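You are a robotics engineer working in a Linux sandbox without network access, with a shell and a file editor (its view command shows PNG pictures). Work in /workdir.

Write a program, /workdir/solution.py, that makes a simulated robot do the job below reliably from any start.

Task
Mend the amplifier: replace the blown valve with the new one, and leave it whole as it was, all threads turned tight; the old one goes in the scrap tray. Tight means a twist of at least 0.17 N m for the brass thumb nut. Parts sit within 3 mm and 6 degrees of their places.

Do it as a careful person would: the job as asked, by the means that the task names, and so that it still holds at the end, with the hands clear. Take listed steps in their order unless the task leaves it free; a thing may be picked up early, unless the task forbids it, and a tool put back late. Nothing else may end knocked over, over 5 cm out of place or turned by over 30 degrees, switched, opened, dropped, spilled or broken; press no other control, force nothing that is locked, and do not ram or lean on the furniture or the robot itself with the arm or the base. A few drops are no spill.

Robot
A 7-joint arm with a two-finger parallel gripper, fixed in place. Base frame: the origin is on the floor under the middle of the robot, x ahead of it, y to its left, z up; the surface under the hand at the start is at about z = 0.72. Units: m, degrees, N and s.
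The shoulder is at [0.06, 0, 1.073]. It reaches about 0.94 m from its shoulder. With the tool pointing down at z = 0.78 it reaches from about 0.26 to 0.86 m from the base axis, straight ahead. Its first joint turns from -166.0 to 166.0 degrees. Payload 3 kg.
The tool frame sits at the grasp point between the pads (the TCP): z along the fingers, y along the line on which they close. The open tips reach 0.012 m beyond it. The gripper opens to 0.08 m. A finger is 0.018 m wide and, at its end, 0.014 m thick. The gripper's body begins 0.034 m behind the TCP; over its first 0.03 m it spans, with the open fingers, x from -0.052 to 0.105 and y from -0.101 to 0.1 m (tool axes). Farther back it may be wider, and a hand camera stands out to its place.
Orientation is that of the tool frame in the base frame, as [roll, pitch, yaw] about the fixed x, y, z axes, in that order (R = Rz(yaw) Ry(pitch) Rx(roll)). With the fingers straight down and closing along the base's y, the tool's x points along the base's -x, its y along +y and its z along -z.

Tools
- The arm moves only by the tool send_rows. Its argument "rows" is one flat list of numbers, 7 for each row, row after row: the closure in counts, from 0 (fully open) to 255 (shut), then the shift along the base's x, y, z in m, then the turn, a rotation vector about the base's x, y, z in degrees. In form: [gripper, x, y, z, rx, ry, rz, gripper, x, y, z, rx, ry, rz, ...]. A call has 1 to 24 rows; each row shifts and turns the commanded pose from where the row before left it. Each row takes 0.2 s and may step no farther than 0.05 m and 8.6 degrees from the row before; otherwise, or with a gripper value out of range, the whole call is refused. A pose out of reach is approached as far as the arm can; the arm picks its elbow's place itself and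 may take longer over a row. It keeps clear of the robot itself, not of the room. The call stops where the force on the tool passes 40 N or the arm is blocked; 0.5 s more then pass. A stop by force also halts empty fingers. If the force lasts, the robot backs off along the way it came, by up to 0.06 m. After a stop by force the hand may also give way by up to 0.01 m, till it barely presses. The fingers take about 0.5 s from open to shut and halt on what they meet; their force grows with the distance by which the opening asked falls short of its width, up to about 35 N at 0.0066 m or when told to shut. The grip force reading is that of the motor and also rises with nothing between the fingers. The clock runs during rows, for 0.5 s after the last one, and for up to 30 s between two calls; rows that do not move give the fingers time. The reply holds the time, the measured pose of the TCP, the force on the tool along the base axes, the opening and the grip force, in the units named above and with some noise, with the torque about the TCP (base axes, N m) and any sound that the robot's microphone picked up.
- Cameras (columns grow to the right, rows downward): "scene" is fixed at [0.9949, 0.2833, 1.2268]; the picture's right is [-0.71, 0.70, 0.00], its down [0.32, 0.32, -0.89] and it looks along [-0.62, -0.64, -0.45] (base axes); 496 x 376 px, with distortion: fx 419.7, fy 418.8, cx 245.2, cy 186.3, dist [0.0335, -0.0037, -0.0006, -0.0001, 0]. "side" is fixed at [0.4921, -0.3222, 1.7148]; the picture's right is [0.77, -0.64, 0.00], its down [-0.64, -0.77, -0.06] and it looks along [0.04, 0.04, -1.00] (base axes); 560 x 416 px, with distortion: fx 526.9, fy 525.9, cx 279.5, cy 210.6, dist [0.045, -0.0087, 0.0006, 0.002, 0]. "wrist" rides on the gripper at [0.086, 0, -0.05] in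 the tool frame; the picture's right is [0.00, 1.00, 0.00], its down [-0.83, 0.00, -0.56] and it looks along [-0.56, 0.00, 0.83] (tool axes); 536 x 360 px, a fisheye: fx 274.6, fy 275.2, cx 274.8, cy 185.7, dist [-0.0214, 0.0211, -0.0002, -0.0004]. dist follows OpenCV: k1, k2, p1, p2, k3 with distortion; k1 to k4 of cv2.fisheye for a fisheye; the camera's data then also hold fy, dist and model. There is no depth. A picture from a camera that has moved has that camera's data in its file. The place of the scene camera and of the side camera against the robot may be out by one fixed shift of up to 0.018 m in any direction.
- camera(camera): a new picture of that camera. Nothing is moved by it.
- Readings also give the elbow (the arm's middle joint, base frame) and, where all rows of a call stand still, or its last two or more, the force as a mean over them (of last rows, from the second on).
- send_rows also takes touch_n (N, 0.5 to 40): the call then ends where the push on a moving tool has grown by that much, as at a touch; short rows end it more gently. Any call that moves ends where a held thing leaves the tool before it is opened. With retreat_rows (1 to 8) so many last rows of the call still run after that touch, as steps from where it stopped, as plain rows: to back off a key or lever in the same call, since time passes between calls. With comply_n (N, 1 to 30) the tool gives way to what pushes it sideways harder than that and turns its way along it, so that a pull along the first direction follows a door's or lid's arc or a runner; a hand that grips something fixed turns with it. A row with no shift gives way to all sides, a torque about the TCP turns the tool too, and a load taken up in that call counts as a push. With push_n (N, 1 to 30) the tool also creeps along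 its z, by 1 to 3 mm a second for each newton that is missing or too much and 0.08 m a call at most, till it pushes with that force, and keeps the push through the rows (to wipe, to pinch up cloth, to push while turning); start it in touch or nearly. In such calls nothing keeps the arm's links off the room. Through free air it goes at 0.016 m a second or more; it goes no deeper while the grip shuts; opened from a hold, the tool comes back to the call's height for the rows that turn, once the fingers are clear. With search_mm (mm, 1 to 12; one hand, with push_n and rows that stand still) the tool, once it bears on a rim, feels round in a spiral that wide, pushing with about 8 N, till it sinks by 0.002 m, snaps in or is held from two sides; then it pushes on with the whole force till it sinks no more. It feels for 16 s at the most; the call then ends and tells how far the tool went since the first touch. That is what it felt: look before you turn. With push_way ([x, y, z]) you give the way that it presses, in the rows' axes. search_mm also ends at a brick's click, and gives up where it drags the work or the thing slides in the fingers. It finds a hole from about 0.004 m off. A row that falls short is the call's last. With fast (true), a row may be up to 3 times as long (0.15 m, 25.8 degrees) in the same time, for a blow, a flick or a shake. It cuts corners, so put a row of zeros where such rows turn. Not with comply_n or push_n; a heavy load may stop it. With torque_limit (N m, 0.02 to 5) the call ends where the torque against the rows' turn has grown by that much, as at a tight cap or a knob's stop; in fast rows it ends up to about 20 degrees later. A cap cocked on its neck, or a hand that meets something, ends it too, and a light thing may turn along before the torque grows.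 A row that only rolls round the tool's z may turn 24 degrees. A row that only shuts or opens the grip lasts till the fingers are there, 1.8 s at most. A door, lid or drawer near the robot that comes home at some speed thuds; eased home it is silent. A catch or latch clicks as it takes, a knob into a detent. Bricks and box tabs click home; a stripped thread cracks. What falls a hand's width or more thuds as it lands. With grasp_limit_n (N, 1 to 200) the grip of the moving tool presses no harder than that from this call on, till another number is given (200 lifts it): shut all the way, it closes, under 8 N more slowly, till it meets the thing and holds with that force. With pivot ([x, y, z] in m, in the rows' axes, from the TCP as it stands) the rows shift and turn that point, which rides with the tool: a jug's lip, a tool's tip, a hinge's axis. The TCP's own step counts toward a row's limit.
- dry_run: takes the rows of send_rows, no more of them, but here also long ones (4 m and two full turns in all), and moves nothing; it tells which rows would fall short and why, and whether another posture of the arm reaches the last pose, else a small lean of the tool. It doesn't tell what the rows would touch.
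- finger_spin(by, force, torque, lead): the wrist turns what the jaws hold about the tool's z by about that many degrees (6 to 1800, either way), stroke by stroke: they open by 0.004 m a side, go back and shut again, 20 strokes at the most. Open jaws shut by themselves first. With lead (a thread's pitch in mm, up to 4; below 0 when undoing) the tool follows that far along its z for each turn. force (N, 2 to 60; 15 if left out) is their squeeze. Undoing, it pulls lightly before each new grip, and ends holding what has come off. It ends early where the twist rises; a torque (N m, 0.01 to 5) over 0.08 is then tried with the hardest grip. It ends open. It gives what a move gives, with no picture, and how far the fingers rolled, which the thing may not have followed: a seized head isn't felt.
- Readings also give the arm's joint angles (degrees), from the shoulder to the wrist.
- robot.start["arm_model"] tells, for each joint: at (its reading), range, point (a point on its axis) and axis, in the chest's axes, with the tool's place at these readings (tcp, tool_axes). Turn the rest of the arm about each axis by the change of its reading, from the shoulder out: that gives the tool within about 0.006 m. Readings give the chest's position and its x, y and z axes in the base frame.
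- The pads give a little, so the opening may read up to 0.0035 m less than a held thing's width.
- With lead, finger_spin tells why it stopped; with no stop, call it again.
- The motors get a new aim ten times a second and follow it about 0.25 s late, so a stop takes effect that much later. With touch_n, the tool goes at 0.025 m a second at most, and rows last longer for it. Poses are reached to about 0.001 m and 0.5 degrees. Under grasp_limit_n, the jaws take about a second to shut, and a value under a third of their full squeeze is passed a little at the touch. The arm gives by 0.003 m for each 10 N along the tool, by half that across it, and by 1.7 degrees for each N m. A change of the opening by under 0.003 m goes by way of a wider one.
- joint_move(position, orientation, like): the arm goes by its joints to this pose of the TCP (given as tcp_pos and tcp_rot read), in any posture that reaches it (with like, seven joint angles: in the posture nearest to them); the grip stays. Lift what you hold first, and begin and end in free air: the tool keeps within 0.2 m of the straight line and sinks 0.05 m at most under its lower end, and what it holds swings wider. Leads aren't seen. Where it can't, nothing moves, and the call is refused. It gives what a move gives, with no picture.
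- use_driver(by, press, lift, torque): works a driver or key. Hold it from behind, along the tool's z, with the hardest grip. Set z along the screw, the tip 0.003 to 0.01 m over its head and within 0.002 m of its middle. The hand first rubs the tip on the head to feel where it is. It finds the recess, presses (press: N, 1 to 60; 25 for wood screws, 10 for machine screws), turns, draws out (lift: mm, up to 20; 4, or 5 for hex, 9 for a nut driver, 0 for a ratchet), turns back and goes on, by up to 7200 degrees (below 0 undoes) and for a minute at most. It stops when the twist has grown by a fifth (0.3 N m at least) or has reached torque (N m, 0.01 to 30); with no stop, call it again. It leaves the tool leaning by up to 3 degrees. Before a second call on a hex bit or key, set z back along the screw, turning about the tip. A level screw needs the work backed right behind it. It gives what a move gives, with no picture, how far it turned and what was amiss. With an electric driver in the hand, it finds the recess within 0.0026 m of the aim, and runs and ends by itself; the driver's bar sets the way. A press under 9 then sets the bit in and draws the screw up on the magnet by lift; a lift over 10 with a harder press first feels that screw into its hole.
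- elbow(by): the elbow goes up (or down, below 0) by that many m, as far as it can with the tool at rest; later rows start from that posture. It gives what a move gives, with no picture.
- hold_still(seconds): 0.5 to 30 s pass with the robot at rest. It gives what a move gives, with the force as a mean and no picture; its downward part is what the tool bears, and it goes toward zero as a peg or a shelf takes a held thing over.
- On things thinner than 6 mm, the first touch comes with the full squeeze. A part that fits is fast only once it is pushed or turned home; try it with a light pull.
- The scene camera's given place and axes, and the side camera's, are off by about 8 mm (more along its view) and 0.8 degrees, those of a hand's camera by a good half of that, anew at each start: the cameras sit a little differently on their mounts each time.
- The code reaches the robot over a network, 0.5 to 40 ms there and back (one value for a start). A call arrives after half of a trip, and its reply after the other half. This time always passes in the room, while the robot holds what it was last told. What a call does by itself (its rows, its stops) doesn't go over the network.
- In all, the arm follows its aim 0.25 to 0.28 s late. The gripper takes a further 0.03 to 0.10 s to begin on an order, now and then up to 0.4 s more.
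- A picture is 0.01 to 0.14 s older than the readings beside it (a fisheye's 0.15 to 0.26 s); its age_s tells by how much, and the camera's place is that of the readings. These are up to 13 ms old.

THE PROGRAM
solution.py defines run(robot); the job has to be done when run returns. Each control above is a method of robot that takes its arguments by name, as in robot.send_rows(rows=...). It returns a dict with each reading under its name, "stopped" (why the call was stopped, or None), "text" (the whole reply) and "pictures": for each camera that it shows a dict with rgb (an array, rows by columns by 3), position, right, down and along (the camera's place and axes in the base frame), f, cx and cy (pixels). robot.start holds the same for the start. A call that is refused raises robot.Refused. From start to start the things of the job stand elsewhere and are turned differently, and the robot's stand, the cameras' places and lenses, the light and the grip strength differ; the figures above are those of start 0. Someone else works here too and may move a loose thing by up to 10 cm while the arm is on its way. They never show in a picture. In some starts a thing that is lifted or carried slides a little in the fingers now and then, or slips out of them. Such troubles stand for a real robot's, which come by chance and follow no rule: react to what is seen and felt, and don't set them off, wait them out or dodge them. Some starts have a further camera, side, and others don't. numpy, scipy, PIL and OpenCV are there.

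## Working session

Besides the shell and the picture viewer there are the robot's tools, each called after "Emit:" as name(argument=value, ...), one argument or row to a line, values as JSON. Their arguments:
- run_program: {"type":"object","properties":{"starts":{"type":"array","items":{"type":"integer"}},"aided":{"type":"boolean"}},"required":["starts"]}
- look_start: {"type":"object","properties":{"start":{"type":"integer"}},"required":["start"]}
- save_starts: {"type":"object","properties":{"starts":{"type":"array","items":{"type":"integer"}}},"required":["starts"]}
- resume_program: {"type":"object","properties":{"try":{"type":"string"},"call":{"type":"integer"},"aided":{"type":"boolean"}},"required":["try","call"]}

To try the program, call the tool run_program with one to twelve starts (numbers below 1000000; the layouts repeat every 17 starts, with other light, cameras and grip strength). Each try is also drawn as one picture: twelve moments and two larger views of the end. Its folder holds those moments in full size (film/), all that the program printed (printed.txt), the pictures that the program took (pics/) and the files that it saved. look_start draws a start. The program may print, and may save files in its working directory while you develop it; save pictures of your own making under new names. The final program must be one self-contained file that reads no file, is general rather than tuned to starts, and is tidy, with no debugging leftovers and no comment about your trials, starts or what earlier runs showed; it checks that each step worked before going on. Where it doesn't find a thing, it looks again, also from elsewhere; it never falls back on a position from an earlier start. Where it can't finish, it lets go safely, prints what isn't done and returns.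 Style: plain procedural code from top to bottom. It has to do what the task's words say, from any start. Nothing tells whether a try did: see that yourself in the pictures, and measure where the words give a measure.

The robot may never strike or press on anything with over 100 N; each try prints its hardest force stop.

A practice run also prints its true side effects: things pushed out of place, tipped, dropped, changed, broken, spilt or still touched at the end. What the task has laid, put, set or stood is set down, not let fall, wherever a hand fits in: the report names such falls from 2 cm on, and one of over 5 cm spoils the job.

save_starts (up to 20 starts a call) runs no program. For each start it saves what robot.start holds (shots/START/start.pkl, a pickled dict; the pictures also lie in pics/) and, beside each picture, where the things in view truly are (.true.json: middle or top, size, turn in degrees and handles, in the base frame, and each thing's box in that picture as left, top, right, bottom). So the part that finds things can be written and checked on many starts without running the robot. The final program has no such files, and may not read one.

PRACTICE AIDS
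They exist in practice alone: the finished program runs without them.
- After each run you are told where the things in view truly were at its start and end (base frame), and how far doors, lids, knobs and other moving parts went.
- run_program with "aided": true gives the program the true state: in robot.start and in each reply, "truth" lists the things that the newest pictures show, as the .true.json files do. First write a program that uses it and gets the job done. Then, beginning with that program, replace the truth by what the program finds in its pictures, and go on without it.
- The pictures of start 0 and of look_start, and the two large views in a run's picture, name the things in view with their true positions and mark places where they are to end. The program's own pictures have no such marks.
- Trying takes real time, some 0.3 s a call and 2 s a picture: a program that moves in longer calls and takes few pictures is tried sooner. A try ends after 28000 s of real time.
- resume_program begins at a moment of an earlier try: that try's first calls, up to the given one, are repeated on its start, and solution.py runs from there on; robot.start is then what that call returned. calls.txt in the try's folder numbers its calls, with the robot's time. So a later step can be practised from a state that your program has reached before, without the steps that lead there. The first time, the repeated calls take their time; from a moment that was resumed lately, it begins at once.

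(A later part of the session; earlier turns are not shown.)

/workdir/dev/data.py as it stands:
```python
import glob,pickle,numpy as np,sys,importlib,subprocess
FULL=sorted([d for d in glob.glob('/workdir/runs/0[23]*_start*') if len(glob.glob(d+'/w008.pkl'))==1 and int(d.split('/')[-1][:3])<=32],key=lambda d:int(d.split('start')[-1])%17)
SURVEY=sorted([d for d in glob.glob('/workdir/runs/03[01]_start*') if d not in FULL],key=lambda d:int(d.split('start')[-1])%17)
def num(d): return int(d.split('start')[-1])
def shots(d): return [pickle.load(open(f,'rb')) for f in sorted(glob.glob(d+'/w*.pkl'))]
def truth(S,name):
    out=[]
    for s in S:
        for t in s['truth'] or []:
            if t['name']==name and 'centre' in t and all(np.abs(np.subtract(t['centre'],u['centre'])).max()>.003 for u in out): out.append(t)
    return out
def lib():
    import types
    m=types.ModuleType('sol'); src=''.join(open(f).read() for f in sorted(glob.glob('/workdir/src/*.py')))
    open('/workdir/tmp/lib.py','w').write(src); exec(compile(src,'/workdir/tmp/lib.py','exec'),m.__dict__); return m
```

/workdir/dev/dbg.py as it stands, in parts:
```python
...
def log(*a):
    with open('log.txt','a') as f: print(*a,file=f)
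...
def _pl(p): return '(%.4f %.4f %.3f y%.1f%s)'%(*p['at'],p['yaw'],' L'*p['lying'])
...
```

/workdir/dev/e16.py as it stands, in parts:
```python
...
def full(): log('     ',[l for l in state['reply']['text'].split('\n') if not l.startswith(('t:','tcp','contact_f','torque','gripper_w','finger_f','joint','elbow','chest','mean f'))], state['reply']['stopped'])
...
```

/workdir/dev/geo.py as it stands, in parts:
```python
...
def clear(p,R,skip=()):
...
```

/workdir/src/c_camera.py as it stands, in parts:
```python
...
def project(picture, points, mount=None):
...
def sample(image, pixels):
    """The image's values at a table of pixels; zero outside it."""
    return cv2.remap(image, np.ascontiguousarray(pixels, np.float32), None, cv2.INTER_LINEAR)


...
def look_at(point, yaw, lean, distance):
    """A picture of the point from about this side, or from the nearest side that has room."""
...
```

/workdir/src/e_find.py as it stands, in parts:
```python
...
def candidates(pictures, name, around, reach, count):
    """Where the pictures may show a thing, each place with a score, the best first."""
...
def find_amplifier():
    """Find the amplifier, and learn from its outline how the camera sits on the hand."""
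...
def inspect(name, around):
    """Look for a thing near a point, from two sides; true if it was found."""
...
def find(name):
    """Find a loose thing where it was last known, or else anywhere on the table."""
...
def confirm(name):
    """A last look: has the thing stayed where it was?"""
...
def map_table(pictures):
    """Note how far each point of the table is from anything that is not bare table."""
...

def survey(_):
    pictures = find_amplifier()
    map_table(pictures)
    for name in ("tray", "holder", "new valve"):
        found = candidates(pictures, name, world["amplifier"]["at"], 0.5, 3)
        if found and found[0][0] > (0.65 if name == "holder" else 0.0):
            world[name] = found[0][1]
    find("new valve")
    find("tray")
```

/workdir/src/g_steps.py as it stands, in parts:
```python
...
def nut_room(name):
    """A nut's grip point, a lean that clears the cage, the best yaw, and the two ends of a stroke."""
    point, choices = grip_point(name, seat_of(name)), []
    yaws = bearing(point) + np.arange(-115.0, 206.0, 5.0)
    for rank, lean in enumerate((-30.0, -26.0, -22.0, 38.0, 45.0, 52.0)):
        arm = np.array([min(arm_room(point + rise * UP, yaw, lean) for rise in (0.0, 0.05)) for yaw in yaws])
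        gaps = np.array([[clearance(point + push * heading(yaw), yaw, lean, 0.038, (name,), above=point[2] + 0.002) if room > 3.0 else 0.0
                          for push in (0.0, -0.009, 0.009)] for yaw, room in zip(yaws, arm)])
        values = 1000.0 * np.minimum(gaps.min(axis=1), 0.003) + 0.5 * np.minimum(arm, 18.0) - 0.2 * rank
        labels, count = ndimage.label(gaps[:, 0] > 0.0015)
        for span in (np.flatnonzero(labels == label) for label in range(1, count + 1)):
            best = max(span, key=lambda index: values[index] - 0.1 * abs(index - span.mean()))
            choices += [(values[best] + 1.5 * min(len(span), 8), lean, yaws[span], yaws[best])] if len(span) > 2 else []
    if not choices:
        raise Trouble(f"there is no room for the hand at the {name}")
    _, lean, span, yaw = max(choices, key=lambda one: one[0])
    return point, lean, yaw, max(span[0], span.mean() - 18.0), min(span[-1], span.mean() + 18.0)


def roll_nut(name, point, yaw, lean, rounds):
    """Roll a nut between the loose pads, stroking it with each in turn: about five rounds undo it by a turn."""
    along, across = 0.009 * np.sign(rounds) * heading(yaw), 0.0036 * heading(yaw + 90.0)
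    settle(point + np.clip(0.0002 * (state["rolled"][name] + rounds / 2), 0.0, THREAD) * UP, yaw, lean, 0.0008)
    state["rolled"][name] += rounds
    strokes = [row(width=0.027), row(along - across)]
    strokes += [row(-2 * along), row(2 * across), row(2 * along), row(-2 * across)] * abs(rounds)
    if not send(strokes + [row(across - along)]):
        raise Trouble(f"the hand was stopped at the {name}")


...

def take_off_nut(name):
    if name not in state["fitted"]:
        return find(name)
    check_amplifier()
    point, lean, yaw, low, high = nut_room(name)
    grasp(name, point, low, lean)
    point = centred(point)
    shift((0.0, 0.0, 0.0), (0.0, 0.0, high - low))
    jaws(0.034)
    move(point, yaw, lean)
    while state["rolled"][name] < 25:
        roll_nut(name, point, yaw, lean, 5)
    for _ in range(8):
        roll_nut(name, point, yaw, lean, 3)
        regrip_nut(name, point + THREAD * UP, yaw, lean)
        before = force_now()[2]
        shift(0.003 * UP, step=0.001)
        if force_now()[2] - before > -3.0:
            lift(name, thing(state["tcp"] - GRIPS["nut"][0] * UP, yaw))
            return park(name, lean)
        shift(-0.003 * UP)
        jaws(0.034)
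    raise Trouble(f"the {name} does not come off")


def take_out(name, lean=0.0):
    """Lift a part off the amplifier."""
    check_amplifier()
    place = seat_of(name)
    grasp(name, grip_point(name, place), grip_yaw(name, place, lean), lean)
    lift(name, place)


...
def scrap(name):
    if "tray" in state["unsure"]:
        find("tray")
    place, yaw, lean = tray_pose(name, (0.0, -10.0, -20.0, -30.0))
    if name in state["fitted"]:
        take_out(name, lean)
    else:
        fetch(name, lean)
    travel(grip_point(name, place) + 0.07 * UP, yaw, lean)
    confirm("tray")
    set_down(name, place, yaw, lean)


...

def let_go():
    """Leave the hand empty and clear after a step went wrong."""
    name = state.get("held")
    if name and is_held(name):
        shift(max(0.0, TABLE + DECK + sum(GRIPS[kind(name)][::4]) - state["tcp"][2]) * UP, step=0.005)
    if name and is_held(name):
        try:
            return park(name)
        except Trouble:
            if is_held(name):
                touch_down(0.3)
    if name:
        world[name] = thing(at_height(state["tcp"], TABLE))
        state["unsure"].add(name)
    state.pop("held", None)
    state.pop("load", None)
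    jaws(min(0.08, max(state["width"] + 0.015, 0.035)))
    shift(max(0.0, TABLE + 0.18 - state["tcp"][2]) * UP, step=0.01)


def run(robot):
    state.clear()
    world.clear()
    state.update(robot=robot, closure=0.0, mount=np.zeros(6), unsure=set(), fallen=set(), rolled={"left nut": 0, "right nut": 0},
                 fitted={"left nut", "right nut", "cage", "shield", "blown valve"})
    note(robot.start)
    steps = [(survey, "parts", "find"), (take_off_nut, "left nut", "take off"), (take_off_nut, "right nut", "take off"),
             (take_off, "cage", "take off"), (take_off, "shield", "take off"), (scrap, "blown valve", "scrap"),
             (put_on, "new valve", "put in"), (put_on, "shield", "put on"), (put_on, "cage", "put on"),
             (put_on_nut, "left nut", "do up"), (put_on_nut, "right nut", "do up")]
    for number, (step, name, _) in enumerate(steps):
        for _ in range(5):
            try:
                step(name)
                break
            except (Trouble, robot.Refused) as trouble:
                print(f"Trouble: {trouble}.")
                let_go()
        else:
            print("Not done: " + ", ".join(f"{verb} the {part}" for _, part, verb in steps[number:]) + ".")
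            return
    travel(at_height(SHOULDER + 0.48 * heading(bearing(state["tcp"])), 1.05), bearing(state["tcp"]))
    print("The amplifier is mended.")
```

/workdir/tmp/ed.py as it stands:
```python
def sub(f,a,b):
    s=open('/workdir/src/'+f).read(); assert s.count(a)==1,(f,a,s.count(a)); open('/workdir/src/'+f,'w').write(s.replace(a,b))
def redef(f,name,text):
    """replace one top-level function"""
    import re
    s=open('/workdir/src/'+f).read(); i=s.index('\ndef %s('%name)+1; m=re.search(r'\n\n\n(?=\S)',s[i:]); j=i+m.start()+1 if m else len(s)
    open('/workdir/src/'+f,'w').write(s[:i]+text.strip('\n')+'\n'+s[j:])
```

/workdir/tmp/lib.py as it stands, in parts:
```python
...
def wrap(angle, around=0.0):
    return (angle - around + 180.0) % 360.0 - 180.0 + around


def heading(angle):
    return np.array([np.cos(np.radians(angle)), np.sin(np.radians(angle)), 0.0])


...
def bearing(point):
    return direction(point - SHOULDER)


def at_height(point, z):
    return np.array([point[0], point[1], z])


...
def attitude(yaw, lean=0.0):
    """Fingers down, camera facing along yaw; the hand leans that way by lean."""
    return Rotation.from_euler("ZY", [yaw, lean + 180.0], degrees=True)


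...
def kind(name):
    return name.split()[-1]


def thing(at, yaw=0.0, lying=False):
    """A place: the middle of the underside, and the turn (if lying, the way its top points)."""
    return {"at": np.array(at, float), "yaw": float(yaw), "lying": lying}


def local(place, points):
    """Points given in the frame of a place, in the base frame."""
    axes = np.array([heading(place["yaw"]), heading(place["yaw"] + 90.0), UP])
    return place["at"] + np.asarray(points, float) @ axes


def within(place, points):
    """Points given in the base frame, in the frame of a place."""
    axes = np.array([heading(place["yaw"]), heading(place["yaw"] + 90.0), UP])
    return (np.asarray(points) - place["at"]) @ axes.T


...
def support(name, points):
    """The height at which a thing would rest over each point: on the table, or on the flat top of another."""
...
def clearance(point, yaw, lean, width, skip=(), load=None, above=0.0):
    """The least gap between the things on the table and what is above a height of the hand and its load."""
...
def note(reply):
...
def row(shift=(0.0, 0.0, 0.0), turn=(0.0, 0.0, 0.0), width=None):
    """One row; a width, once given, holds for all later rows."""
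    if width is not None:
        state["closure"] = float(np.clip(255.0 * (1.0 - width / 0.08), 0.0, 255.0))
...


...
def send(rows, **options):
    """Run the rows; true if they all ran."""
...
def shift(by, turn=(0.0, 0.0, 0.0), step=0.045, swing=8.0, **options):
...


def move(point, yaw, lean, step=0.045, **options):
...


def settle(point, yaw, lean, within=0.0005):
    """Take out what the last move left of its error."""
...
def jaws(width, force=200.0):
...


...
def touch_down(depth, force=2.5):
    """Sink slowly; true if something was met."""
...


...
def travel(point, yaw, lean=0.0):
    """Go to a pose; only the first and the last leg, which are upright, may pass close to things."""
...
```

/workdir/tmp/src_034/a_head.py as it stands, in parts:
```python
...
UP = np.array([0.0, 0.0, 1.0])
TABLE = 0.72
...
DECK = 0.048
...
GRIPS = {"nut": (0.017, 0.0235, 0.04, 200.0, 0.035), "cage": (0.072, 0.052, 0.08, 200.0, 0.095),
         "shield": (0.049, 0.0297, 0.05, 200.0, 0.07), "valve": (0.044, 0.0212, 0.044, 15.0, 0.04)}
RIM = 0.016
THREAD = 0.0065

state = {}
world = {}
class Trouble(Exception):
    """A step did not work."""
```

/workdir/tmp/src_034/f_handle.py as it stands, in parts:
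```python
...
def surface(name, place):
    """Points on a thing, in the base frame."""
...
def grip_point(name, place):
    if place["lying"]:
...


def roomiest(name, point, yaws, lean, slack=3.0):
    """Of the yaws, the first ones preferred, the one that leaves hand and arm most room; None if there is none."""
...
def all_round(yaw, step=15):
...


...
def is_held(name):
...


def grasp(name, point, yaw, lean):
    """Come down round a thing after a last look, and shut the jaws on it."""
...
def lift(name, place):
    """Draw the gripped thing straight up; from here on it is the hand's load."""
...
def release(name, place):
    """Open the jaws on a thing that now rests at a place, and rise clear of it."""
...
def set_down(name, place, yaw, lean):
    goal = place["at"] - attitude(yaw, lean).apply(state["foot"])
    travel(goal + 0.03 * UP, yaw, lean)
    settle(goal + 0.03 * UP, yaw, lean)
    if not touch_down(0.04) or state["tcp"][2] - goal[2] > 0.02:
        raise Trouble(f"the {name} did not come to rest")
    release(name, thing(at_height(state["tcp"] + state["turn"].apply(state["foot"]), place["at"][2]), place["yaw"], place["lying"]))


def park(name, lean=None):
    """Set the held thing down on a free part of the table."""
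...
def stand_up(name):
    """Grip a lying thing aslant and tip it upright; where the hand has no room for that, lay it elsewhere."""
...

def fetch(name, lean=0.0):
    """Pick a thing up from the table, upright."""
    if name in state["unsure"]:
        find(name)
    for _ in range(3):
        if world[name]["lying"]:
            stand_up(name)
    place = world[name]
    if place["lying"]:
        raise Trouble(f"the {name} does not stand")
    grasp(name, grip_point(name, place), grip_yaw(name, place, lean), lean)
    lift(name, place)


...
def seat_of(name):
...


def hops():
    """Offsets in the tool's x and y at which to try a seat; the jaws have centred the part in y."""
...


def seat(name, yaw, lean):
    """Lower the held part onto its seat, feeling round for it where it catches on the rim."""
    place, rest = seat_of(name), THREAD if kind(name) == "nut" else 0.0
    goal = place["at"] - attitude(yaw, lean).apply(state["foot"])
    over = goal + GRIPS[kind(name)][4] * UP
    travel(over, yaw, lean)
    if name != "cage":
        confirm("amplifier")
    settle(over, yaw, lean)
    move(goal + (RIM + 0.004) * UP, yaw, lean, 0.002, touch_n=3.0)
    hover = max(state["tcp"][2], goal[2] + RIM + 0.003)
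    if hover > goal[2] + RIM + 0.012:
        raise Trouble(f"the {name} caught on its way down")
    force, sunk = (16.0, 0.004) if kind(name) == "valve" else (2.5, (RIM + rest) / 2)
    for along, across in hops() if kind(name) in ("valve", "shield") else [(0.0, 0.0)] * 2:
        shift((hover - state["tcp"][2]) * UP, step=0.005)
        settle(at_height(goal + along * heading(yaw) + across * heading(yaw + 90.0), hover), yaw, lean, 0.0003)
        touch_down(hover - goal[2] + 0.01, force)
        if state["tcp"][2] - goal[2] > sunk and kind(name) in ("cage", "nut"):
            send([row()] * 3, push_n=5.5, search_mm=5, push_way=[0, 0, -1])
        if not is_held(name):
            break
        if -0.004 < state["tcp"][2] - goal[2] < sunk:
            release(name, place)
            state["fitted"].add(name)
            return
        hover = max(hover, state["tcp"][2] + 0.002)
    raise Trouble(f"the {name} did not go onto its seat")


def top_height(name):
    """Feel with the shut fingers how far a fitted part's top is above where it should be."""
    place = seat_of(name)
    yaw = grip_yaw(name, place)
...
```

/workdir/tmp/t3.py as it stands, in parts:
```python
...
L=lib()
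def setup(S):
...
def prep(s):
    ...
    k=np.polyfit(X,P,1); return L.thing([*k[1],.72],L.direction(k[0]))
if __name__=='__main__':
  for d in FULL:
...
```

View /workdir/tmp/m.png

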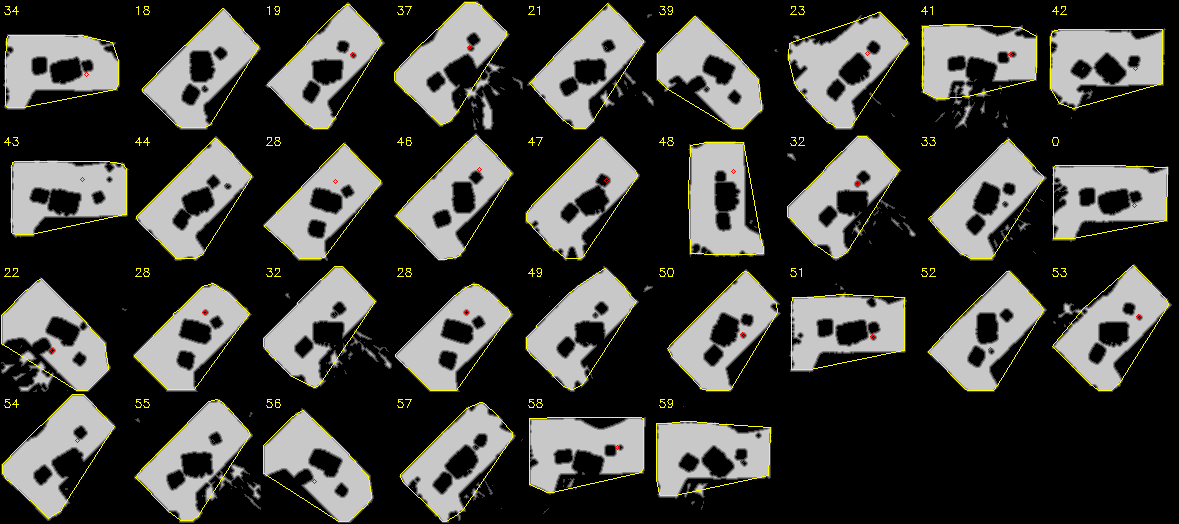

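```bash
cd /workdir; python3 - <<'E'
import sys; sys.path.insert(0,'tmp')
from ed import *
redef('e_find.py','survey','''
def survey(_):
    pictures = find_amplifier()
    map_table(pictures)
    for name in ("tray", "holder", "new valve"):
        found = candidates(pictures, name, world["amplifier"]["at"], 0.5, 3)
        if found and found[0][0] > (0.5 if name == "new valve" else 0.65):
            world[name] = found[0][1]
    if "new valve" not in world and "holder" in world:
        world["new valve"] = thing(world["holder"]["at"])
    find("new valve")
    find("tray")
''')
sub('g_steps.py','''        gaps = np.array([[clearance(point + push * heading(yaw), yaw, lean, 0.038, (name,), above=point[2] + 0.002) if room > 3.0 else 0.0
                          for push in (0.0, -0.009, 0.009)] for yaw, room in zip(yaws, arm)])''','''        pushes = np.sign(lean) * np.array([0.0, PAD_MIDDLE - STROKE, PAD_MIDDLE + STROKE])
        gaps = np.array([[clearance(point + push * heading(yaw), yaw, lean, 0.038, (name,), above=point[2] + 0.002) if room > 3.0 else 0.0
                          for push in pushes] for yaw, room in zip(yaws, arm)])''')
sub('g_steps.py','''    along, across = 0.009 * np.sign(rounds) * heading(yaw), 0.0036 * heading(yaw + 90.0)
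    settle(point + np.clip(0.0002 * (state["rolled"][name] + rounds / 2), 0.0, THREAD) * UP, yaw, lean, 0.0008)''','''    along, across = STROKE * np.sign(rounds) * heading(yaw), 0.0036 * heading(yaw + 90.0)
    rise = np.clip(0.0002 * (state["rolled"][name] + rounds / 2), 0.0, THREAD)
    settle(point + rise * UP + PAD_MIDDLE * np.sign(lean) * heading(yaw), yaw, lean, 0.0008)''')
sub('a_head.py','''RIM = 0.016
THREAD = 0.0065
''','''
# How high a part catches when it misses its seat, and how high a nut stands when it is free of its thread.
RIM = 0.016
THREAD = 0.0065

# Half the length of a pad's stroke along a nut, and how far a leaning pad's middle is from the TCP at the nut's height.
STROKE = 0.0085
PAD_MIDDLE = 0.0023
''')
sub('f_handle.py','''    if not touch_down(0.04) or state["tcp"][2] - goal[2] > 0.02:
        raise''','''    if not touch_down(0.04) or state["tcp"][2] - goal[2] > 0.02:
        grid, room = state["table"]
        room[np.linalg.norm((grid - goal)[..., :2], axis=-1) < 0.06] = 0.0
        raise''')
redef('f_handle.py','seat','''
def seat(name, yaw, lean):
    """Lower the held part onto its seat, feeling round for it where it catches on the rim."""
    place, rest = seat_of(name), THREAD if kind(name) == "nut" else 0.0
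    goal = place["at"] - attitude(yaw, lean).apply(state["foot"])
    over = goal + GRIPS[kind(name)][4] * UP
    travel(over, yaw, lean)
    if name != "cage":
        confirm("amplifier")
    settle(over, yaw, lean)
    move(goal + (RIM + 0.004) * UP, yaw, lean, 0.002, touch_n=3.0)
    hover = max(state["tcp"][2], goal[2] + RIM + 0.003)
    if hover > goal[2] + RIM + 0.012:
        raise Trouble(f"the {name} caught on its way down")
    snaps, state["snapped"] = kind(name) in ("valve", "shield"), False
    force, sunk = (16.0, 0.004) if kind(name) == "valve" else (2.5, (RIM + rest) / 2)
    for along, across in hops() if snaps else [(0.0, 0.0)] * 2:
        shift((hover - state["tcp"][2]) * UP, step=0.005)
        settle(at_height(goal + along * heading(yaw) + across * heading(yaw + 90.0), hover), yaw, lean, 0.0003)
        touch_down(hover - goal[2] + 0.01, force)
        if not is_held(name):
            break
        if not snaps and state["tcp"][2] - goal[2] > sunk:
            send([row()] * 3, push_n=5.5, search_mm=5, push_way=[0, 0, -1])
        if snaps and not state["snapped"] and state["tcp"][2] - goal[2] < 0.008:
            send([row()] * 8, push_n=force + 5.0)
        if state["snapped"] or (not snaps and -0.004 < state["tcp"][2] - goal[2] < sunk):
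            release(name, place)
            state["fitted"].add(name)
            return
        hover = max(hover, state["tcp"][2] + 0.002)
    raise Trouble(f"the {name} did not go onto its seat")
''')
sub('f_handle.py','''def fetch(name, lean=0.0):''','''def rescue(name):
    """Bring a thing that has fallen onto another back to the table, if the hand has room there."""
    place = world[name]
    point = grip_point(name, place) + 0.002 * UP
    for lean in (0.0, -20.0, -30.0, 30.0, 45.0):
        yaw = roomiest(name, point, [place["yaw"], place["yaw"] + 180.0] if place["lying"] else all_round(0.0, 10), lean, 5.0)
        if yaw is not None:
            grasp(name, point, yaw, lean)
            lift(name, place)
            park(name, lean)
            state["fallen"].remove(name)
            return find(name)


def gather():
    """Find whatever has slipped from the fingers, and get it off the amplifier."""
    for name in sorted(state["fallen"]):
        if name in state["unsure"]:
            find(name)
        if world[name]["at"][2] < TABLE + 0.03:
            state["fallen"].remove(name)
        else:
            rescue(name)


def fetch(name, lean=0.0):''')
redef('g_steps.py','let_go','''
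def let_go():
    """Leave the hand empty and clear after a step went wrong."""
    name = state.get("held")
    if name and is_held(name):
        shift(np.clip(TABLE + DECK + sum(GRIPS[kind(name)][::4]) - state["tcp"][2], 0.0, GRIPS[kind(name)][4]) * UP, step=0.005)
    for _ in range(3):
        if name and is_held(name):
            try:
                return park(name)
            except Trouble as trouble:
                print(f"Trouble: {trouble}.")
    if name:
        if is_held(name):
            touch_down(0.3)
        world[name] = thing(at_height(state["tcp"], support(name, state["tcp"])))
        state["unsure"].add(name)
        state["fallen"].add(name)
    state.pop("held", None)
    state.pop("load", None)
    jaws(min(0.08, max(state["width"] + 0.015, 0.035)))
    if clearance(state["tcp"], state["yaw"], state["lean"], state["width"], (name,)) < 0.02:
        shift(0.045 * UP, step=0.01)
''')
sub('g_steps.py','''                step(name)
                break''','''                gather()
                step(name)
                break''')
sub('g_steps.py','''def take_off_nut(name):
    if name not in state["fitted"]:
        return find(name)
''','''def take_off_nut(name):
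    if name not in state["fitted"]:
        return
''')
sub('g_steps.py','''    if name not in state["fitted"]:
        return find(name)
    take_out(name)
    park(name, 0.0)''','''    if name in state["fitted"]:
        take_out(name)
        park(name, 0.0)''')
sub('g_steps.py','''        find("tray")
    place, yaw''','''        find("tray")
    if name not in state["fitted"] and np.all(np.abs(within(world["tray"], world[name]["at"])[:2]) < (0.05, 0.038)):
        return
    place, yaw''')
E
cat > dev/x2.py <<'E'
EXTRA=False
def _true(name='new valve'):
    return [t for t in state['truth'] if t['name']==name][0]
def run(robot):
    state.clear(); world.clear(); state.update(robot=robot,closure=0.0,mount=np.zeros(6),unsure=set(),fallen=set(),fitted={"left nut","right nut","cage","shield","blown valve"}); note(robot.start)
    survey('parts'); name='new valve'; rng=np.random.default_rng(int(1e4*state['tcp'][0]))
    fetch(name); park(name,0.0)
    for k in range(3):
        try:
            place=world[name]
            yaw=roomiest(name,grip_point(name,place),all_round(bearing(place['at'])+rng.choice([-100,-70,70,90,110,140]),15),-42.0,15.0)
            point=place['at']+.040*UP-.0055*heading(yaw)
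            grasp(name,point,yaw,-42.0); lift(name,place)
            foot=attitude(0,48).inv().apply(-(.012*heading(0)+.0165*UP)); state.update(foot=foot,lying=True,twist=0.0,load=attitude(0,48).inv().apply(surface(name,thing((0,0,0),0,True)))+foot)
            park(name,48.0); known=dict(world[name])
            inspect(name,known['at']); t=_true(); log('  LAID',_pl(known),t); seen=dict(world[name]); world[name]=known
            _stack.append('close')
            for turn,d in ((90,.125),(-90,.125)):
                look_at(seen['at']+.011*UP,seen['yaw']+turn,0.0,d)
            _stack.pop()
            t=_true(); world[name]=thing(at_height(t['centre'],TABLE),wrap(2*seen['yaw'],2*known['yaw'])/2,True)
            stand_up(name)
        except Trouble as e:
            let_go(); 
            if world[name]['lying']: break
    log('END')
E
dev/build.sh dev/x2.py; grep -n "state.update(robot" tmp/mock.py; python3 tmp/mock.py 34 18 32 2>&1 | tail -5 | cut -c1-200
```

```text
Trouble: the new valve did not go onto its seat.
Trouble: the new valve did not go onto its seat.
Trouble: the new valve did not go onto its seat.
Not done: put in the new valve, put on the shield, put on the cage, do up the left nut, do up the right nut.
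32 t1039 cpu 5 lef(0.18,-0.12 r0.57) rig(0.16,-0.22 r0.49) cag(0.28,-0.08 r0.59) shi(0.02,-0.35 r0.46) blo(0.24,0.15 r0.82) newL(0.08,-0.15 r0.58) new(0.08,-0.15 r0.58) new(0.08,-0.15 r0.58) new(0.08,
```

```bash
cd /workdir; grep -n "text" tmp/mock.py | cut -c1-260; grep -n "touch_n" tmp/mock.py | cut -c1-260
```

```text
9:        return dict(tcp_pos=list(s.p),tcp_rot=list(s.R.as_euler('xyz',degrees=True)),gripper_width=s.w,stopped=stop,text='',contact_force=[0,0,0],torque=[0,0,.33],t=s.t)
```

Emit:
run_program(
  starts=[34,35,36,38,40,42,45,46],
  aided=true,
)

```text
start 34: the program ran to its end; ended at 391 s after 240 calls; force stops 0; side effects: none; picture: runs/036_start34/film.png
truly, at the start (base frame, m): practice amplifier middle [0.621, -0.231, 0.775], turned -76.0 degrees; valve cage middle [0.592, -0.238, 0.812], turned -76.0 degrees; tall output valve middle [0.593, -0.242, 0.807], turned -76.0 degrees; tall output valve middle [0.602, -0.281, 0.807], turned -76.0 degrees; new valve middle [0.684, -0.026, 0.748], turned -18.0 degrees; valve shield middle [0.581, -0.195, 0.799], turned -76.0 degrees; brass thumb nut middle [0.566, -0.135, 0.777], turned -76.0 degrees; brass thumb nut middle [0.617, -0.341, 0.777], turned -76.0 degrees; blown valve middle [0.581, -0.195, 0.797], turned -76.0 degrees; scrap tray top [0.587, -0.484, 0.724], turned 3.0 degrees; spare valve holder middle [0.594, -0.016, 0.733], turned -74.0 degrees
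truly, at the end (base frame, m): practice amplifier middle [0.621, -0.231, 0.775], turned -76.0 degrees; valve cage middle [0.592, -0.238, 0.812], turned -76.0 degrees; tall output valve middle [0.593, -0.242, 0.807], turned -76.0 degrees; tall output valve middle [0.602, -0.281, 0.807], turned -76.0 degrees; new valve middle [0.463, -0.249, 0.731], turned 148.0 degrees; valve shield middle [0.581, -0.195, 0.799], turned -76.0 degrees; brass thumb nut middle [0.566, -0.135, 0.777], turned -76.0 degrees; brass thumb nut middle [0.617, -0.341, 0.777], turned -76.0 degrees; blown valve middle [0.581, -0.195, 0.797], turned -76.0 degrees; scrap tray top [0.587, -0.484, 0.724], turned 3.0 degrees; scrap tray middle [0.587, -0.484, 0.734], turned 3.0 degrees; spare valve holder middle [0.594, -0.016, 0.733], turned -74.0 degrees

start 35: the program crashed; ended at 36 s after 32 calls; force stops 0; side effects: none; picture: runs/036_start35/film.png
truly, at the start (base frame, m): practice amplifier middle [0.491, 0.389, 0.775], turned 2.0 degrees; valve cage middle [0.492, 0.359, 0.812], turned 2.0 degrees; tall output valve middle [0.496, 0.359, 0.807], turned 2.0 degrees; tall output valve middle [0.536, 0.36, 0.807], turned 2.0 degrees; new valve middle [0.721, 0.44, 0.748], turned 66.0 degrees; valve shield middle [0.448, 0.357, 0.799], turned 2.0 degrees; brass thumb nut middle [0.387, 0.355, 0.777], turned 2.0 degrees; brass thumb nut middle [0.598, 0.362, 0.777], turned 2.0 degrees; scrap tray top [0.766, 0.297, 0.724], turned -30.0 degrees; spare valve holder middle [0.369, 0.598, 0.733], turned -42.0 degrees
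truly, at the end (base frame, m): practice amplifier middle [0.491, 0.389, 0.775], turned 2.0 degrees; valve cage middle [0.492, 0.359, 0.812], turned 2.0 degrees; tall output valve middle [0.496, 0.359, 0.807], turned 2.0 degrees; tall output valve middle [0.536, 0.36, 0.807], turned 2.0 degrees; new valve middle [0.721, 0.44, 0.748], turned 66.0 degrees; valve shield middle [0.448, 0.357, 0.799], turned 2.0 degrees; brass thumb nut middle [0.387, 0.355, 0.777], turned 2.0 degrees; brass thumb nut middle [0.598, 0.362, 0.777], turned 2.0 degrees; scrap tray top [0.766, 0.297, 0.724], turned -30.0 degrees; scrap tray middle [0.766, 0.297, 0.734], turned -30.0 degrees; boom microphone middle [0.849, 0.467, 1.007], turned 135.0 degrees; pedal leaflet middle [0.83, 0.66, 0.853], turned -45.0 degrees
Traceback (most recent call last):
  File "solution.py", line 1395, in run
    fetch(name); park(name,0.0)
    ~~~~~^^^^^^
  File "solution.py", line 1015, in fetch
    grasp(name, grip_point(name, place), grip_yaw(name, place, lean), lean)
                                         ~~~~~~~~^^^^^^^^^^^^^^^^^^^
  File "solution.py", line 866, in grip_yaw
    raise Trouble(f"there is no room for the hand at the {name}")
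<run_path>.Trouble: there is no room for the hand at the new valve

start 36: the program ran to its end; ended at 260 s after 165 calls; force stops 0; side effects: none; picture: runs/036_start36/film.png
truly, at the start (base frame, m): practice amplifier middle [0.643, 0.285, 0.775], turned -87.0 degrees; valve cage middle [0.614, 0.284, 0.812], turned -87.0 degrees; tall output valve middle [0.614, 0.28, 0.807], turned -87.0 degrees; tall output valve middle [0.616, 0.24, 0.807], turned -87.0 degrees; new valve middle [0.512, 0.535, 0.748], turned -131.0 degrees; valve shield middle [0.611, 0.328, 0.799], turned -87.0 degrees; brass thumb nut middle [0.607, 0.389, 0.777], turned -87.0 degrees; brass thumb nut middle [0.62, 0.178, 0.777], turned -87.0 degrees; scrap tray top [0.856, 0.124, 0.724], turned -31.0 degrees; spare valve holder middle [0.426, 0.438, 0.733], turned -16.0 degrees
truly, at the end (base frame, m): practice amplifier middle [0.643, 0.285, 0.775], turned -87.0 degrees; valve cage middle [0.614, 0.284, 0.812], turned -87.0 degrees; tall output valve middle [0.614, 0.28, 0.807], turned -87.0 degrees; tall output valve middle [0.616, 0.24, 0.807], turned -87.0 degrees; new valve middle [0.489, 0.278, 0.731], turned 18.0 degrees; valve shield middle [0.611, 0.328, 0.799], turned -87.0 degrees; brass thumb nut middle [0.607, 0.389, 0.777], turned -87.0 degrees; brass thumb nut middle [0.62, 0.178, 0.777], turned -87.0 degrees; scrap tray top [0.856, 0.124, 0.724], turned -31.0 degrees; spare valve holder middle [0.426, 0.438, 0.733], turned -16.0 degrees; scrap tray middle [0.856, 0.124, 0.734], turned -31.0 degrees

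start 38: the program crashed; ended at 190 s after 129 calls; force stops 0; side effects: none; picture: runs/036_start38/film.png
truly, at the start (base frame, m): practice amplifier middle [0.684, 0.334, 0.775], turned -86.0 degrees; valve cage middle [0.654, 0.332, 0.812], turned -86.0 degrees; tall output valve middle [0.654, 0.328, 0.807], turned -86.0 degrees; tall output valve middle [0.657, 0.288, 0.807], turned -86.0 degrees; new valve middle [0.486, 0.496, 0.756], turned -24.0 degrees; valve shield middle [0.651, 0.376, 0.799], turned -86.0 degrees; brass thumb nut middle [0.647, 0.438, 0.777], turned -86.0 degrees; brass thumb nut middle [0.661, 0.227, 0.777], turned -86.0 degrees; blown valve middle [0.651, 0.376, 0.797], turned -86.0 degrees; scrap tray top [0.851, 0.13, 0.724], turned -67.0 degrees; spare valve holder middle [0.456, 0.524, 0.733], turned -68.0 degrees
truly, at the end (base frame, m): practice amplifier middle [0.684, 0.334, 0.775], turned -86.0 degrees; valve cage middle [0.654, 0.332, 0.812], turned -86.0 degrees; tall output valve middle [0.654, 0.328, 0.807], turned -86.0 degrees; tall output valve middle [0.657, 0.288, 0.807], turned -86.0 degrees; new valve middle [0.504, 0.321, 0.731], turned -146.0 degrees; valve shield middle [0.651, 0.376, 0.799], turned -86.0 degrees; brass thumb nut middle [0.647, 0.438, 0.777], turned -86.0 degrees; brass thumb nut middle [0.661, 0.227, 0.777], turned -86.0 degrees; blown valve middle [0.651, 0.376, 0.797], turned -86.0 degrees; scrap tray top [0.851, 0.13, 0.724], turned -67.0 degrees; spare valve holder middle [0.456, 0.524, 0.733], turned -68.0 degrees; scrap tray middle [0.851, 0.13, 0.734], turned -67.0 degrees
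AttributeError: 'NoneType' object has no attribute 'radians'

The above exception was the direct cause of the following exception:

Traceback (most recent call last):
  File "solution.py", line 1400, in run
    point=place['at']+.040*UP-.0055*heading(yaw)
                                    ~~~~~~~^^^^^
  File "solution.py", line 72, in heading
    return np.array([np.cos(np.radians(angle)), np.sin(np.radians(angle)), 0.0])
                            ~~~~~~~~~~^^^^^^^
TypeError: loop of ufunc does not support argument 0 of type NoneType which has no callable radians method

start 40: the program ran to its end; ended at 405 s after 246 calls; force stops 0; side effects: none; picture: runs/036_start40/film.png
truly, at the start (base frame, m): practice amplifier middle [0.667, 0.267, 0.775], turned -46.0 degrees; valve cage middle [0.646, 0.246, 0.812], turned -46.0 degrees; tall output valve middle [0.649, 0.243, 0.807], turned -46.0 degrees; tall output valve middle [0.677, 0.215, 0.807], turned -46.0 degrees; new valve middle [0.535, 0.415, 0.748], turned 79.0 degrees; valve shield middle [0.615, 0.278, 0.799], turned -46.0 degrees; brass thumb nut middle [0.572, 0.322, 0.777], turned -46.0 degrees; brass thumb nut middle [0.72, 0.17, 0.777], turned -46.0 degrees; blown valve middle [0.615, 0.278, 0.797], turned -46.0 degrees; scrap tray top [0.871, 0.094, 0.724], turned -43.0 degrees
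truly, at the end (base frame, m): practice amplifier middle [0.667, 0.267, 0.775], turned -46.0 degrees; valve cage middle [0.646, 0.246, 0.812], turned -46.0 degrees; tall output valve middle [0.649, 0.243, 0.807], turned -46.0 degrees; tall output valve middle [0.677, 0.215, 0.807], turned -46.0 degrees; new valve middle [0.536, 0.197, 0.748], turned 102.0 degrees; valve shield middle [0.615, 0.278, 0.799], turned -46.0 degrees; brass thumb nut middle [0.572, 0.322, 0.777], turned -46.0 degrees; brass thumb nut middle [0.72, 0.17, 0.777], turned -46.0 degrees; blown valve middle [0.615, 0.278, 0.797], turned -46.0 degrees; scrap tray top [0.871, 0.094, 0.724], turned -43.0 degrees; spare valve holder middle [0.468, 0.468, 0.733], turned -35.0 degrees; scrap tray middle [0.871, 0.094, 0.734], turned -43.0 degrees; coil board middle [0.389, 0.375, 0.538], turned -45.0 degrees

start 42: the program ran to its end; ended at 408 s after 249 calls; force stops 0; side effects: none; picture: runs/036_start42/film.png
truly, at the start (base frame, m): practice amplifier middle [0.663, -0.173, 0.775], turned -134.0 degrees; valve cage middle [0.641, -0.152, 0.812], turned -134.0 degrees; tall output valve middle [0.639, -0.155, 0.807], turned -134.0 degrees; tall output valve middle [0.611, -0.184, 0.807], turned -134.0 degrees; new valve middle [0.677, 0.071, 0.748], turned -116.0 degrees; valve shield middle [0.672, -0.121, 0.799], turned -134.0 degrees; brass thumb nut middle [0.715, -0.076, 0.777], turned -134.0 degrees; brass thumb nut middle [0.568, -0.228, 0.777], turned -134.0 degrees; blown valve middle [0.672, -0.121, 0.797], turned -134.0 degrees; scrap tray top [0.672, -0.457, 0.724], turned 57.0 degrees
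truly, at the end (base frame, m): practice amplifier middle [0.663, -0.173, 0.775], turned -134.0 degrees; valve cage middle [0.641, -0.152, 0.812], turned -134.0 degrees; tall output valve middle [0.639, -0.155, 0.807], turned -134.0 degrees; tall output valve middle [0.611, -0.184, 0.807], turned -134.0 degrees; new valve middle [0.532, -0.083, 0.748], turned -129.0 degrees; valve shield middle [0.672, -0.121, 0.799], turned -134.0 degrees; brass thumb nut middle [0.715, -0.076, 0.777], turned -134.0 degrees; brass thumb nut middle [0.568, -0.228, 0.777], turned -134.0 degrees; blown valve middle [0.672, -0.121, 0.797], turned -134.0 degrees; scrap tray top [0.672, -0.457, 0.724], turned 57.0 degrees; spare valve holder middle [0.6, 0.053, 0.733], turned -95.0 degrees; scrap tray middle [0.672, -0.457, 0.734], turned 57.0 degrees

start 45: the program ran to its end; ended at 400 s after 248 calls; force stops 0; side effects: none; picture: runs/036_start45/film.png
truly, at the start (base frame, m): practice amplifier middle [0.546, 0.374, 0.775], turned -105.0 degrees; valve cage middle [0.517, 0.382, 0.812], turned -105.0 degrees; tall output valve middle [0.516, 0.378, 0.807], turned -105.0 degrees; tall output valve middle [0.505, 0.339, 0.807], turned -105.0 degrees; new valve middle [0.375, 0.462, 0.748], turned -67.0 degrees; valve shield middle [0.528, 0.424, 0.799], turned -105.0 degrees; brass thumb nut middle [0.545, 0.484, 0.777], turned -105.0 degrees; brass thumb nut middle [0.489, 0.28, 0.777], turned -105.0 degrees; blown valve middle [0.528, 0.424, 0.797], turned -105.0 degrees; scrap tray top [0.823, 0.276, 0.724], turned -104.0 degrees
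truly, at the end (base frame, m): practice amplifier middle [0.546, 0.374, 0.775], turned -105.0 degrees; valve cage middle [0.517, 0.382, 0.812], turned -105.0 degrees; tall output valve middle [0.516, 0.378, 0.807], turned -105.0 degrees; tall output valve middle [0.505, 0.339, 0.807], turned -105.0 degrees; new valve middle [0.41, 0.431, 0.748], turned -117.0 degrees; valve shield middle [0.528, 0.424, 0.799], turned -105.0 degrees; brass thumb nut middle [0.545, 0.484, 0.777], turned -105.0 degrees; brass thumb nut middle [0.489, 0.28, 0.777], turned -105.0 degrees; blown valve middle [0.528, 0.424, 0.797], turned -105.0 degrees; scrap tray top [0.823, 0.276, 0.724], turned -104.0 degrees; spare valve holder middle [0.467, 0.581, 0.733], turned -61.0 degrees

start 46: the program ran to its end; ended at 418 s after 246 calls; force stops 0; side effects: none; picture: runs/036_start46/film.png
truly, at the start (base frame, m): practice amplifier middle [0.541, 0.412, 0.775], turned 3.0 degrees; valve cage middle [0.542, 0.382, 0.812], turned 3.0 degrees; tall output valve middle [0.546, 0.382, 0.807], turned 3.0 degrees; tall output valve middle [0.586, 0.384, 0.807], turned 3.0 degrees; new valve middle [0.279, 0.6, 0.748], turned 119.0 degrees; valve shield middle [0.498, 0.379, 0.799], turned 3.0 degrees; brass thumb nut middle [0.436, 0.376, 0.777], turned 3.0 degrees; brass thumb nut middle [0.648, 0.387, 0.777], turned 3.0 degrees; blown valve middle [0.498, 0.379, 0.797], turned 3.0 degrees; scrap tray top [0.75, 0.22, 0.724], turned -71.0 degrees
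truly, at the end (base frame, m): practice amplifier middle [0.541, 0.412, 0.775], turned 3.0 degrees; valve cage middle [0.542, 0.382, 0.812], turned 3.0 degrees; tall output valve middle [0.546, 0.382, 0.807], turned 3.0 degrees; tall output valve middle [0.586, 0.384, 0.807], turned 3.0 degrees; new valve middle [0.512, 0.252, 0.748], turned 113.0 degrees; valve shield middle [0.498, 0.379, 0.799], turned 3.0 degrees; brass thumb nut middle [0.436, 0.376, 0.777], turned 3.0 degrees; brass thumb nut middle [0.648, 0.387, 0.777], turned 3.0 degrees; blown valve middle [0.498, 0.379, 0.797], turned 3.0 degrees; scrap tray top [0.75, 0.22, 0.724], turned -71.0 degrees; scrap tray middle [0.75, 0.22, 0.734], turned -71.0 degrees; spare valve holder middle [0.35, 0.556, 0.733], turned -48.0 degrees; boom microphone middle [0.849, 0.396, 1.007], turned 135.0 degrees
```

```bash
cd /workdir; for d in runs/036_*; do echo "$d: $(grep -cE 'LAID' $d/log.txt) $(grep -E '!!' $d/log.txt | cut -c1-110 | head -3 | paste -sd'|')"; done; grep -E "LAID|inspect new valve" runs/036_start34/log.txt | cut -c1-150
cat > tmp/t24.py <<'E'
import sys; sys.path.insert(0,'tmp')
from t3 import *
def items():
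    for d in sorted(glob.glob('runs/036_*')):
        for f in sorted(glob.glob(d+'/w*.pkl')):
            s=pickle.load(open(f,'rb'))
            if s['tag']=='close':
                t=[t for t in s['truth'] if t['name']=='new valve'][0]
                yield f,s,t
def load(s):
    setup(None); L.state.update(mount=s['mount'],tint=s['extra']['tint']); L.world.update(s['world']); return prep(s)
def strip(P,place,z=.011):
    xs=np.arange(-.042,.0421,.0004); ys=np.arange(-.016,.0161,.0004)
    g=np.stack([*np.meshgrid(xs,ys),np.full((len(ys),len(xs)),z)],-1)
    return L.sample(P['rgb'].astype(np.float32),L.project(P,L.local(place,g)))
if __name__=='__main__':
    rows=[]
    for f,s,t in items():
        P=load(s); k=s['world']['new valve']; im=strip(P,L.thing([*t['centre'][:2],.72],k['yaw'],True))
        im=np.clip(im*90/im.mean(),0,255).astype(np.uint8)[:,:,::-1].copy(); cv2.putText(im,f[14:-4]+' %.0f'%L.wrap(t['yaw']-k['yaw']),(3,10),0,0.35,(0,255,255),1); rows.append(im)
    while len(rows)%6: rows.append(rows[0]*0)
    cv2.imwrite('tmp/m.png',np.vstack([np.hstack(rows[i:i+6]) for i in range(0,len(rows),6)]))
E
python3 tmp/t24.py
```

```text
runs/036_start34: 3 
runs/036_start35: 0 
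runs/036_start36: 2 !! stand_up:new valve: there is no room for the hand at the new valve t259 c136 [0.5025 0.2829 0.7839] y15 l-0
runs/036_start38: 1 
runs/036_start40: 3 
runs/036_start42: 3 
runs/036_start45: 3 
runs/036_start46: 3 
  inspect new valve True (0.6845 -0.0252 0.720 y0.0) e 0.5 0.8 tz 0.748 tilt 0
  inspect new valve True (0.4581 -0.2452 0.720 y261.0 L) e 1.1 0.8 tz 0.731 tilt 90
  LAID (0.4626 -0.2478 0.720 y-101.4 L) {'name': 'new valve', 'centre': [0.457, -0.246, 0.731], 'size': [0.022, 0.022, 0.056], 'yaw': 169.0, 'tilt': 9
  inspect new valve True (0.4628 -0.2464 0.720 y36.0) e 0.8 0.6 tz 0.748 tilt 0
  inspect new valve True (0.4559 -0.2424 0.720 y261.0 L) e 1.9 2.6 tz 0.731 tilt 90
  LAID (0.4620 -0.2476 0.720 y258.4 L) {'name': 'new valve', 'centre': [0.454, -0.245, 0.731], 'size': [0.022, 0.022, 0.056], 'yaw': 168.0, 'tilt': 90
  inspect new valve True (0.4630 -0.2477 0.720 y396.0) e 1.0 0.3 tz 0.748 tilt 0
  inspect new valve True (0.4645 -0.2456 0.720 y261.0 L) e 1.5 3.4 tz 0.731 tilt 90
  LAID (0.4630 -0.2482 0.720 y-101.6 L) {'name': 'new valve', 'centre': [0.463, -0.249, 0.731], 'size': [0.022, 0.022, 0.056], 'yaw': 168.0, 'tilt': 9
  inspect new valve True (0.4625 -0.2491 0.720 y240.0 L) e -0.5 -0.1 tz 0.731 tilt 90
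```

View /workdir/tmp/m.png

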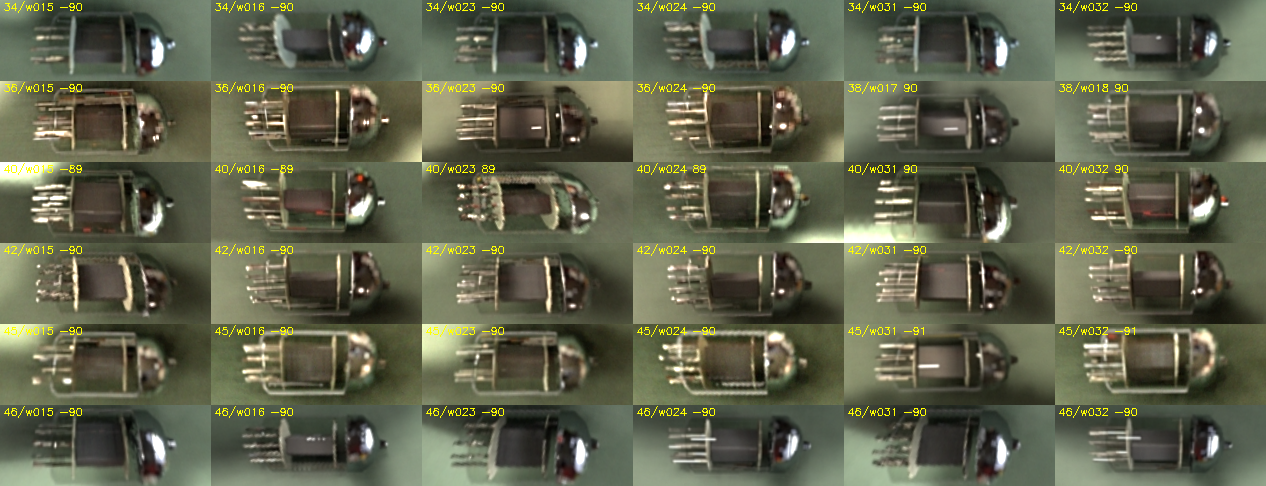

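```bash
cd /workdir; tail -12 runs/036_start34/log.txt | cut -c1-170;  tail -8 runs/036_start36/log.txt | cut -c1-170; grep -hE "inspect new valve|LAID" runs/036_start{36,38,40,42,45,46}/log.txt | grep -A2 LAID | grep inspect | grep -v " L)" | wc -l
cat > tmp/t25.py <<'E'
import sys; sys.path.insert(0,'tmp')
from t24 import *
import matplotlib; matplotlib.use('Agg')
E
python3 -c "import matplotlib" 2>&1
```

```text
  cand new valve w030 0.66(0.4645 -0.2456 0.720 y81.0 L) 0.35(0.4585 -0.2482 0.720 y0.0) 0.20(0.4736 -0.2574 0.720 y153.0 L)
  inspect new valve True (0.4645 -0.2456 0.720 y261.0 L) e 1.5 3.4 tz 0.731 tilt 90
  LAID (0.4630 -0.2482 0.720 y-101.6 L) {'name': 'new valve', 'centre': [0.463, -0.249, 0.731], 'size': [0.022, 0.022, 0.056], 'yaw': 168.0, 'tilt': 90, 'foot_top_z': [0.
== stand_up new valve t346 c174 real 425
  confirm new valve w033 0.34 near 0.35 at 3.0 e 0.0 0.0 tz 0.731 tilt 90 
  grasped t370 c187 [ 0.1  0.3 -0.2] y-99 l0 F [0.0, -0.07, -0.11] Tz -0.01 w 0.0209 q6 19 
  lifted t372 c189 [ 0.4613 -0.2599  0.7776] y-99 l0 F [0.0, 0.3, 1.0] Tz 0.03 w 0.0209 q6 22 
  release (0.4625 -0.2491 0.720 y238.3 L) t382 c192 [ 0.   0.  -0.5] y-122 l0 F [-0.1, 0.5, 0.0] Tz 0.03 w 0.0209 q6 19 ['row 3: touch']
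== find new valve t385 c194 real 468
  cand new valve w035 0.71(0.4625 -0.2491 0.720 y60.0 L) 0.40(0.4550 -0.2536 0.720 y0.0)
  inspect new valve True (0.4625 -0.2491 0.720 y240.0 L) e -0.5 -0.1 tz 0.731 tilt 90
END
  release (0.4825 0.2758 0.720 y108.0 L) t232 c124 [0.  0.  0.6] y108 l48 F [-0.2, -0.3, 1.0] Tz -0.01 w 0.0209 q6 50 ['row 2: touch']
  cand new valve w022 0.76(0.4885 0.2788 0.720 y105.0 L) 0.39(0.4750 0.2653 0.720 y0.0)
  inspect new valve True (0.4885 0.2788 0.720 y105.0 L) e -0.5 0.8 tz 0.731 tilt 90
  LAID (0.4825 0.2758 0.720 y108.0 L) {'name': 'new valve', 'centre': [0.489, 0.278, 0.731], 'size': [0.022, 0.022, 0.056], 'yaw': 18.0, 'tilt': 90, 'foot_top_z': [0.717,
== stand_up new valve t259 c136 real 325
!! stand_up:new valve: there is no room for the hand at the new valve t259 c136 [0.5025 0.2829 0.7839] y15 l-0 F [0.09, -0.26, -0.25] Tz 0.0 w 0.0443 q6 36 
let_go t259 c136 [0.5025 0.2829 0.7839] y15 l-0 F [0.09, -0.26, -0.25] Tz 0.0 w 0.0443 q6 36 
END
18
Traceback (most recent call last):
  File "<string>", line 1, in <module>
    import matplotlib
ModuleNotFoundError: No module named 'matplotlib'
```

```bash
cd /workdir; cat > tmp/t25.py <<'E'
import sys; sys.path.insert(0,'tmp')
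from t24 import *
def profile(P,place):
    xs=np.arange(-.044,.0441,.0005); ys=np.arange(-.007,.0071,.0005)
    g=np.stack([*np.meshgrid(xs,ys),np.full((len(ys),len(xs)),.011)],-1)
    im=np.log(L.sample(P['rgb'].astype(np.float32).mean(2),L.project(P,L.local(place,g)))+10)
    gy,gx=np.gradient(im); a,b=(gy**2).mean(0),(gx**2).mean(0)
    n=a+b+0.5*np.mean(a+b)
    return xs,(a-b)/n,(a+b)/n
if __name__=='__main__':
    A=[];B=[]
    for f,s,t in items():
        P=load(s); k=s['world']['new valve']; xs,a,b=profile(P,L.thing([*t['centre'][:2],.72],k['yaw'],True)); A.append(a); B.append(b)
    A=np.array(A);B=np.array(B)
    for i in range(20,len(xs)-20,4): print('%5.0f %5.2f %4.2f | %4.2f %4.2f'%(xs[i]*1000,A[:,i-1:i+2].mean(),A[:,i-1:i+2].mean(1).std(),B[:,i-1:i+2].mean(),B[:,i-1:i+2].mean(1).std()),end='   ' if (i//4)%2 else '\n')
E
python3 tmp/t25.py
```

```text
  -34  0.02 0.03 | 0.04 0.03     -32  0.01 0.05 | 0.07 0.09
  -30 -0.01 0.12 | 0.26 0.24     -28  0.24 0.21 | 0.65 0.12
  -26  0.49 0.19 | 0.73 0.09     -24  0.52 0.20 | 0.73 0.09
  -22  0.43 0.22 | 0.74 0.09     -20  0.39 0.32 | 0.78 0.08
  -18  0.55 0.25 | 0.77 0.08     -16  0.47 0.27 | 0.76 0.08
  -14 -0.18 0.36 | 0.77 0.07     -12 -0.49 0.28 | 0.70 0.17
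  -10  0.05 0.25 | 0.40 0.19      -8  0.15 0.16 | 0.30 0.14
   -6  0.19 0.16 | 0.27 0.13      -4  0.19 0.13 | 0.27 0.14
   -2  0.22 0.14 | 0.28 0.15       0  0.22 0.15 | 0.30 0.17
    2  0.21 0.15 | 0.31 0.17       4  0.18 0.19 | 0.31 0.15
    6 -0.30 0.35 | 0.59 0.21       8 -0.66 0.29 | 0.81 0.13
   10 -0.24 0.28 | 0.57 0.20      12 -0.40 0.22 | 0.77 0.15
   14 -0.39 0.30 | 0.80 0.10      16  0.02 0.26 | 0.70 0.14
   18 -0.06 0.35 | 0.77 0.10      20 -0.04 0.26 | 0.74 0.09
   22 -0.28 0.21 | 0.75 0.10      24 -0.31 0.20 | 0.58 0.16
   26  0.14 0.26 | 0.56 0.15      28 -0.05 0.17 | 0.38 0.17
   30 -0.01 0.03 | 0.06 0.07      32  0.01 0.02 | 0.04 0.04
   34  0.00 0.02 | 0.03 0.03   
```

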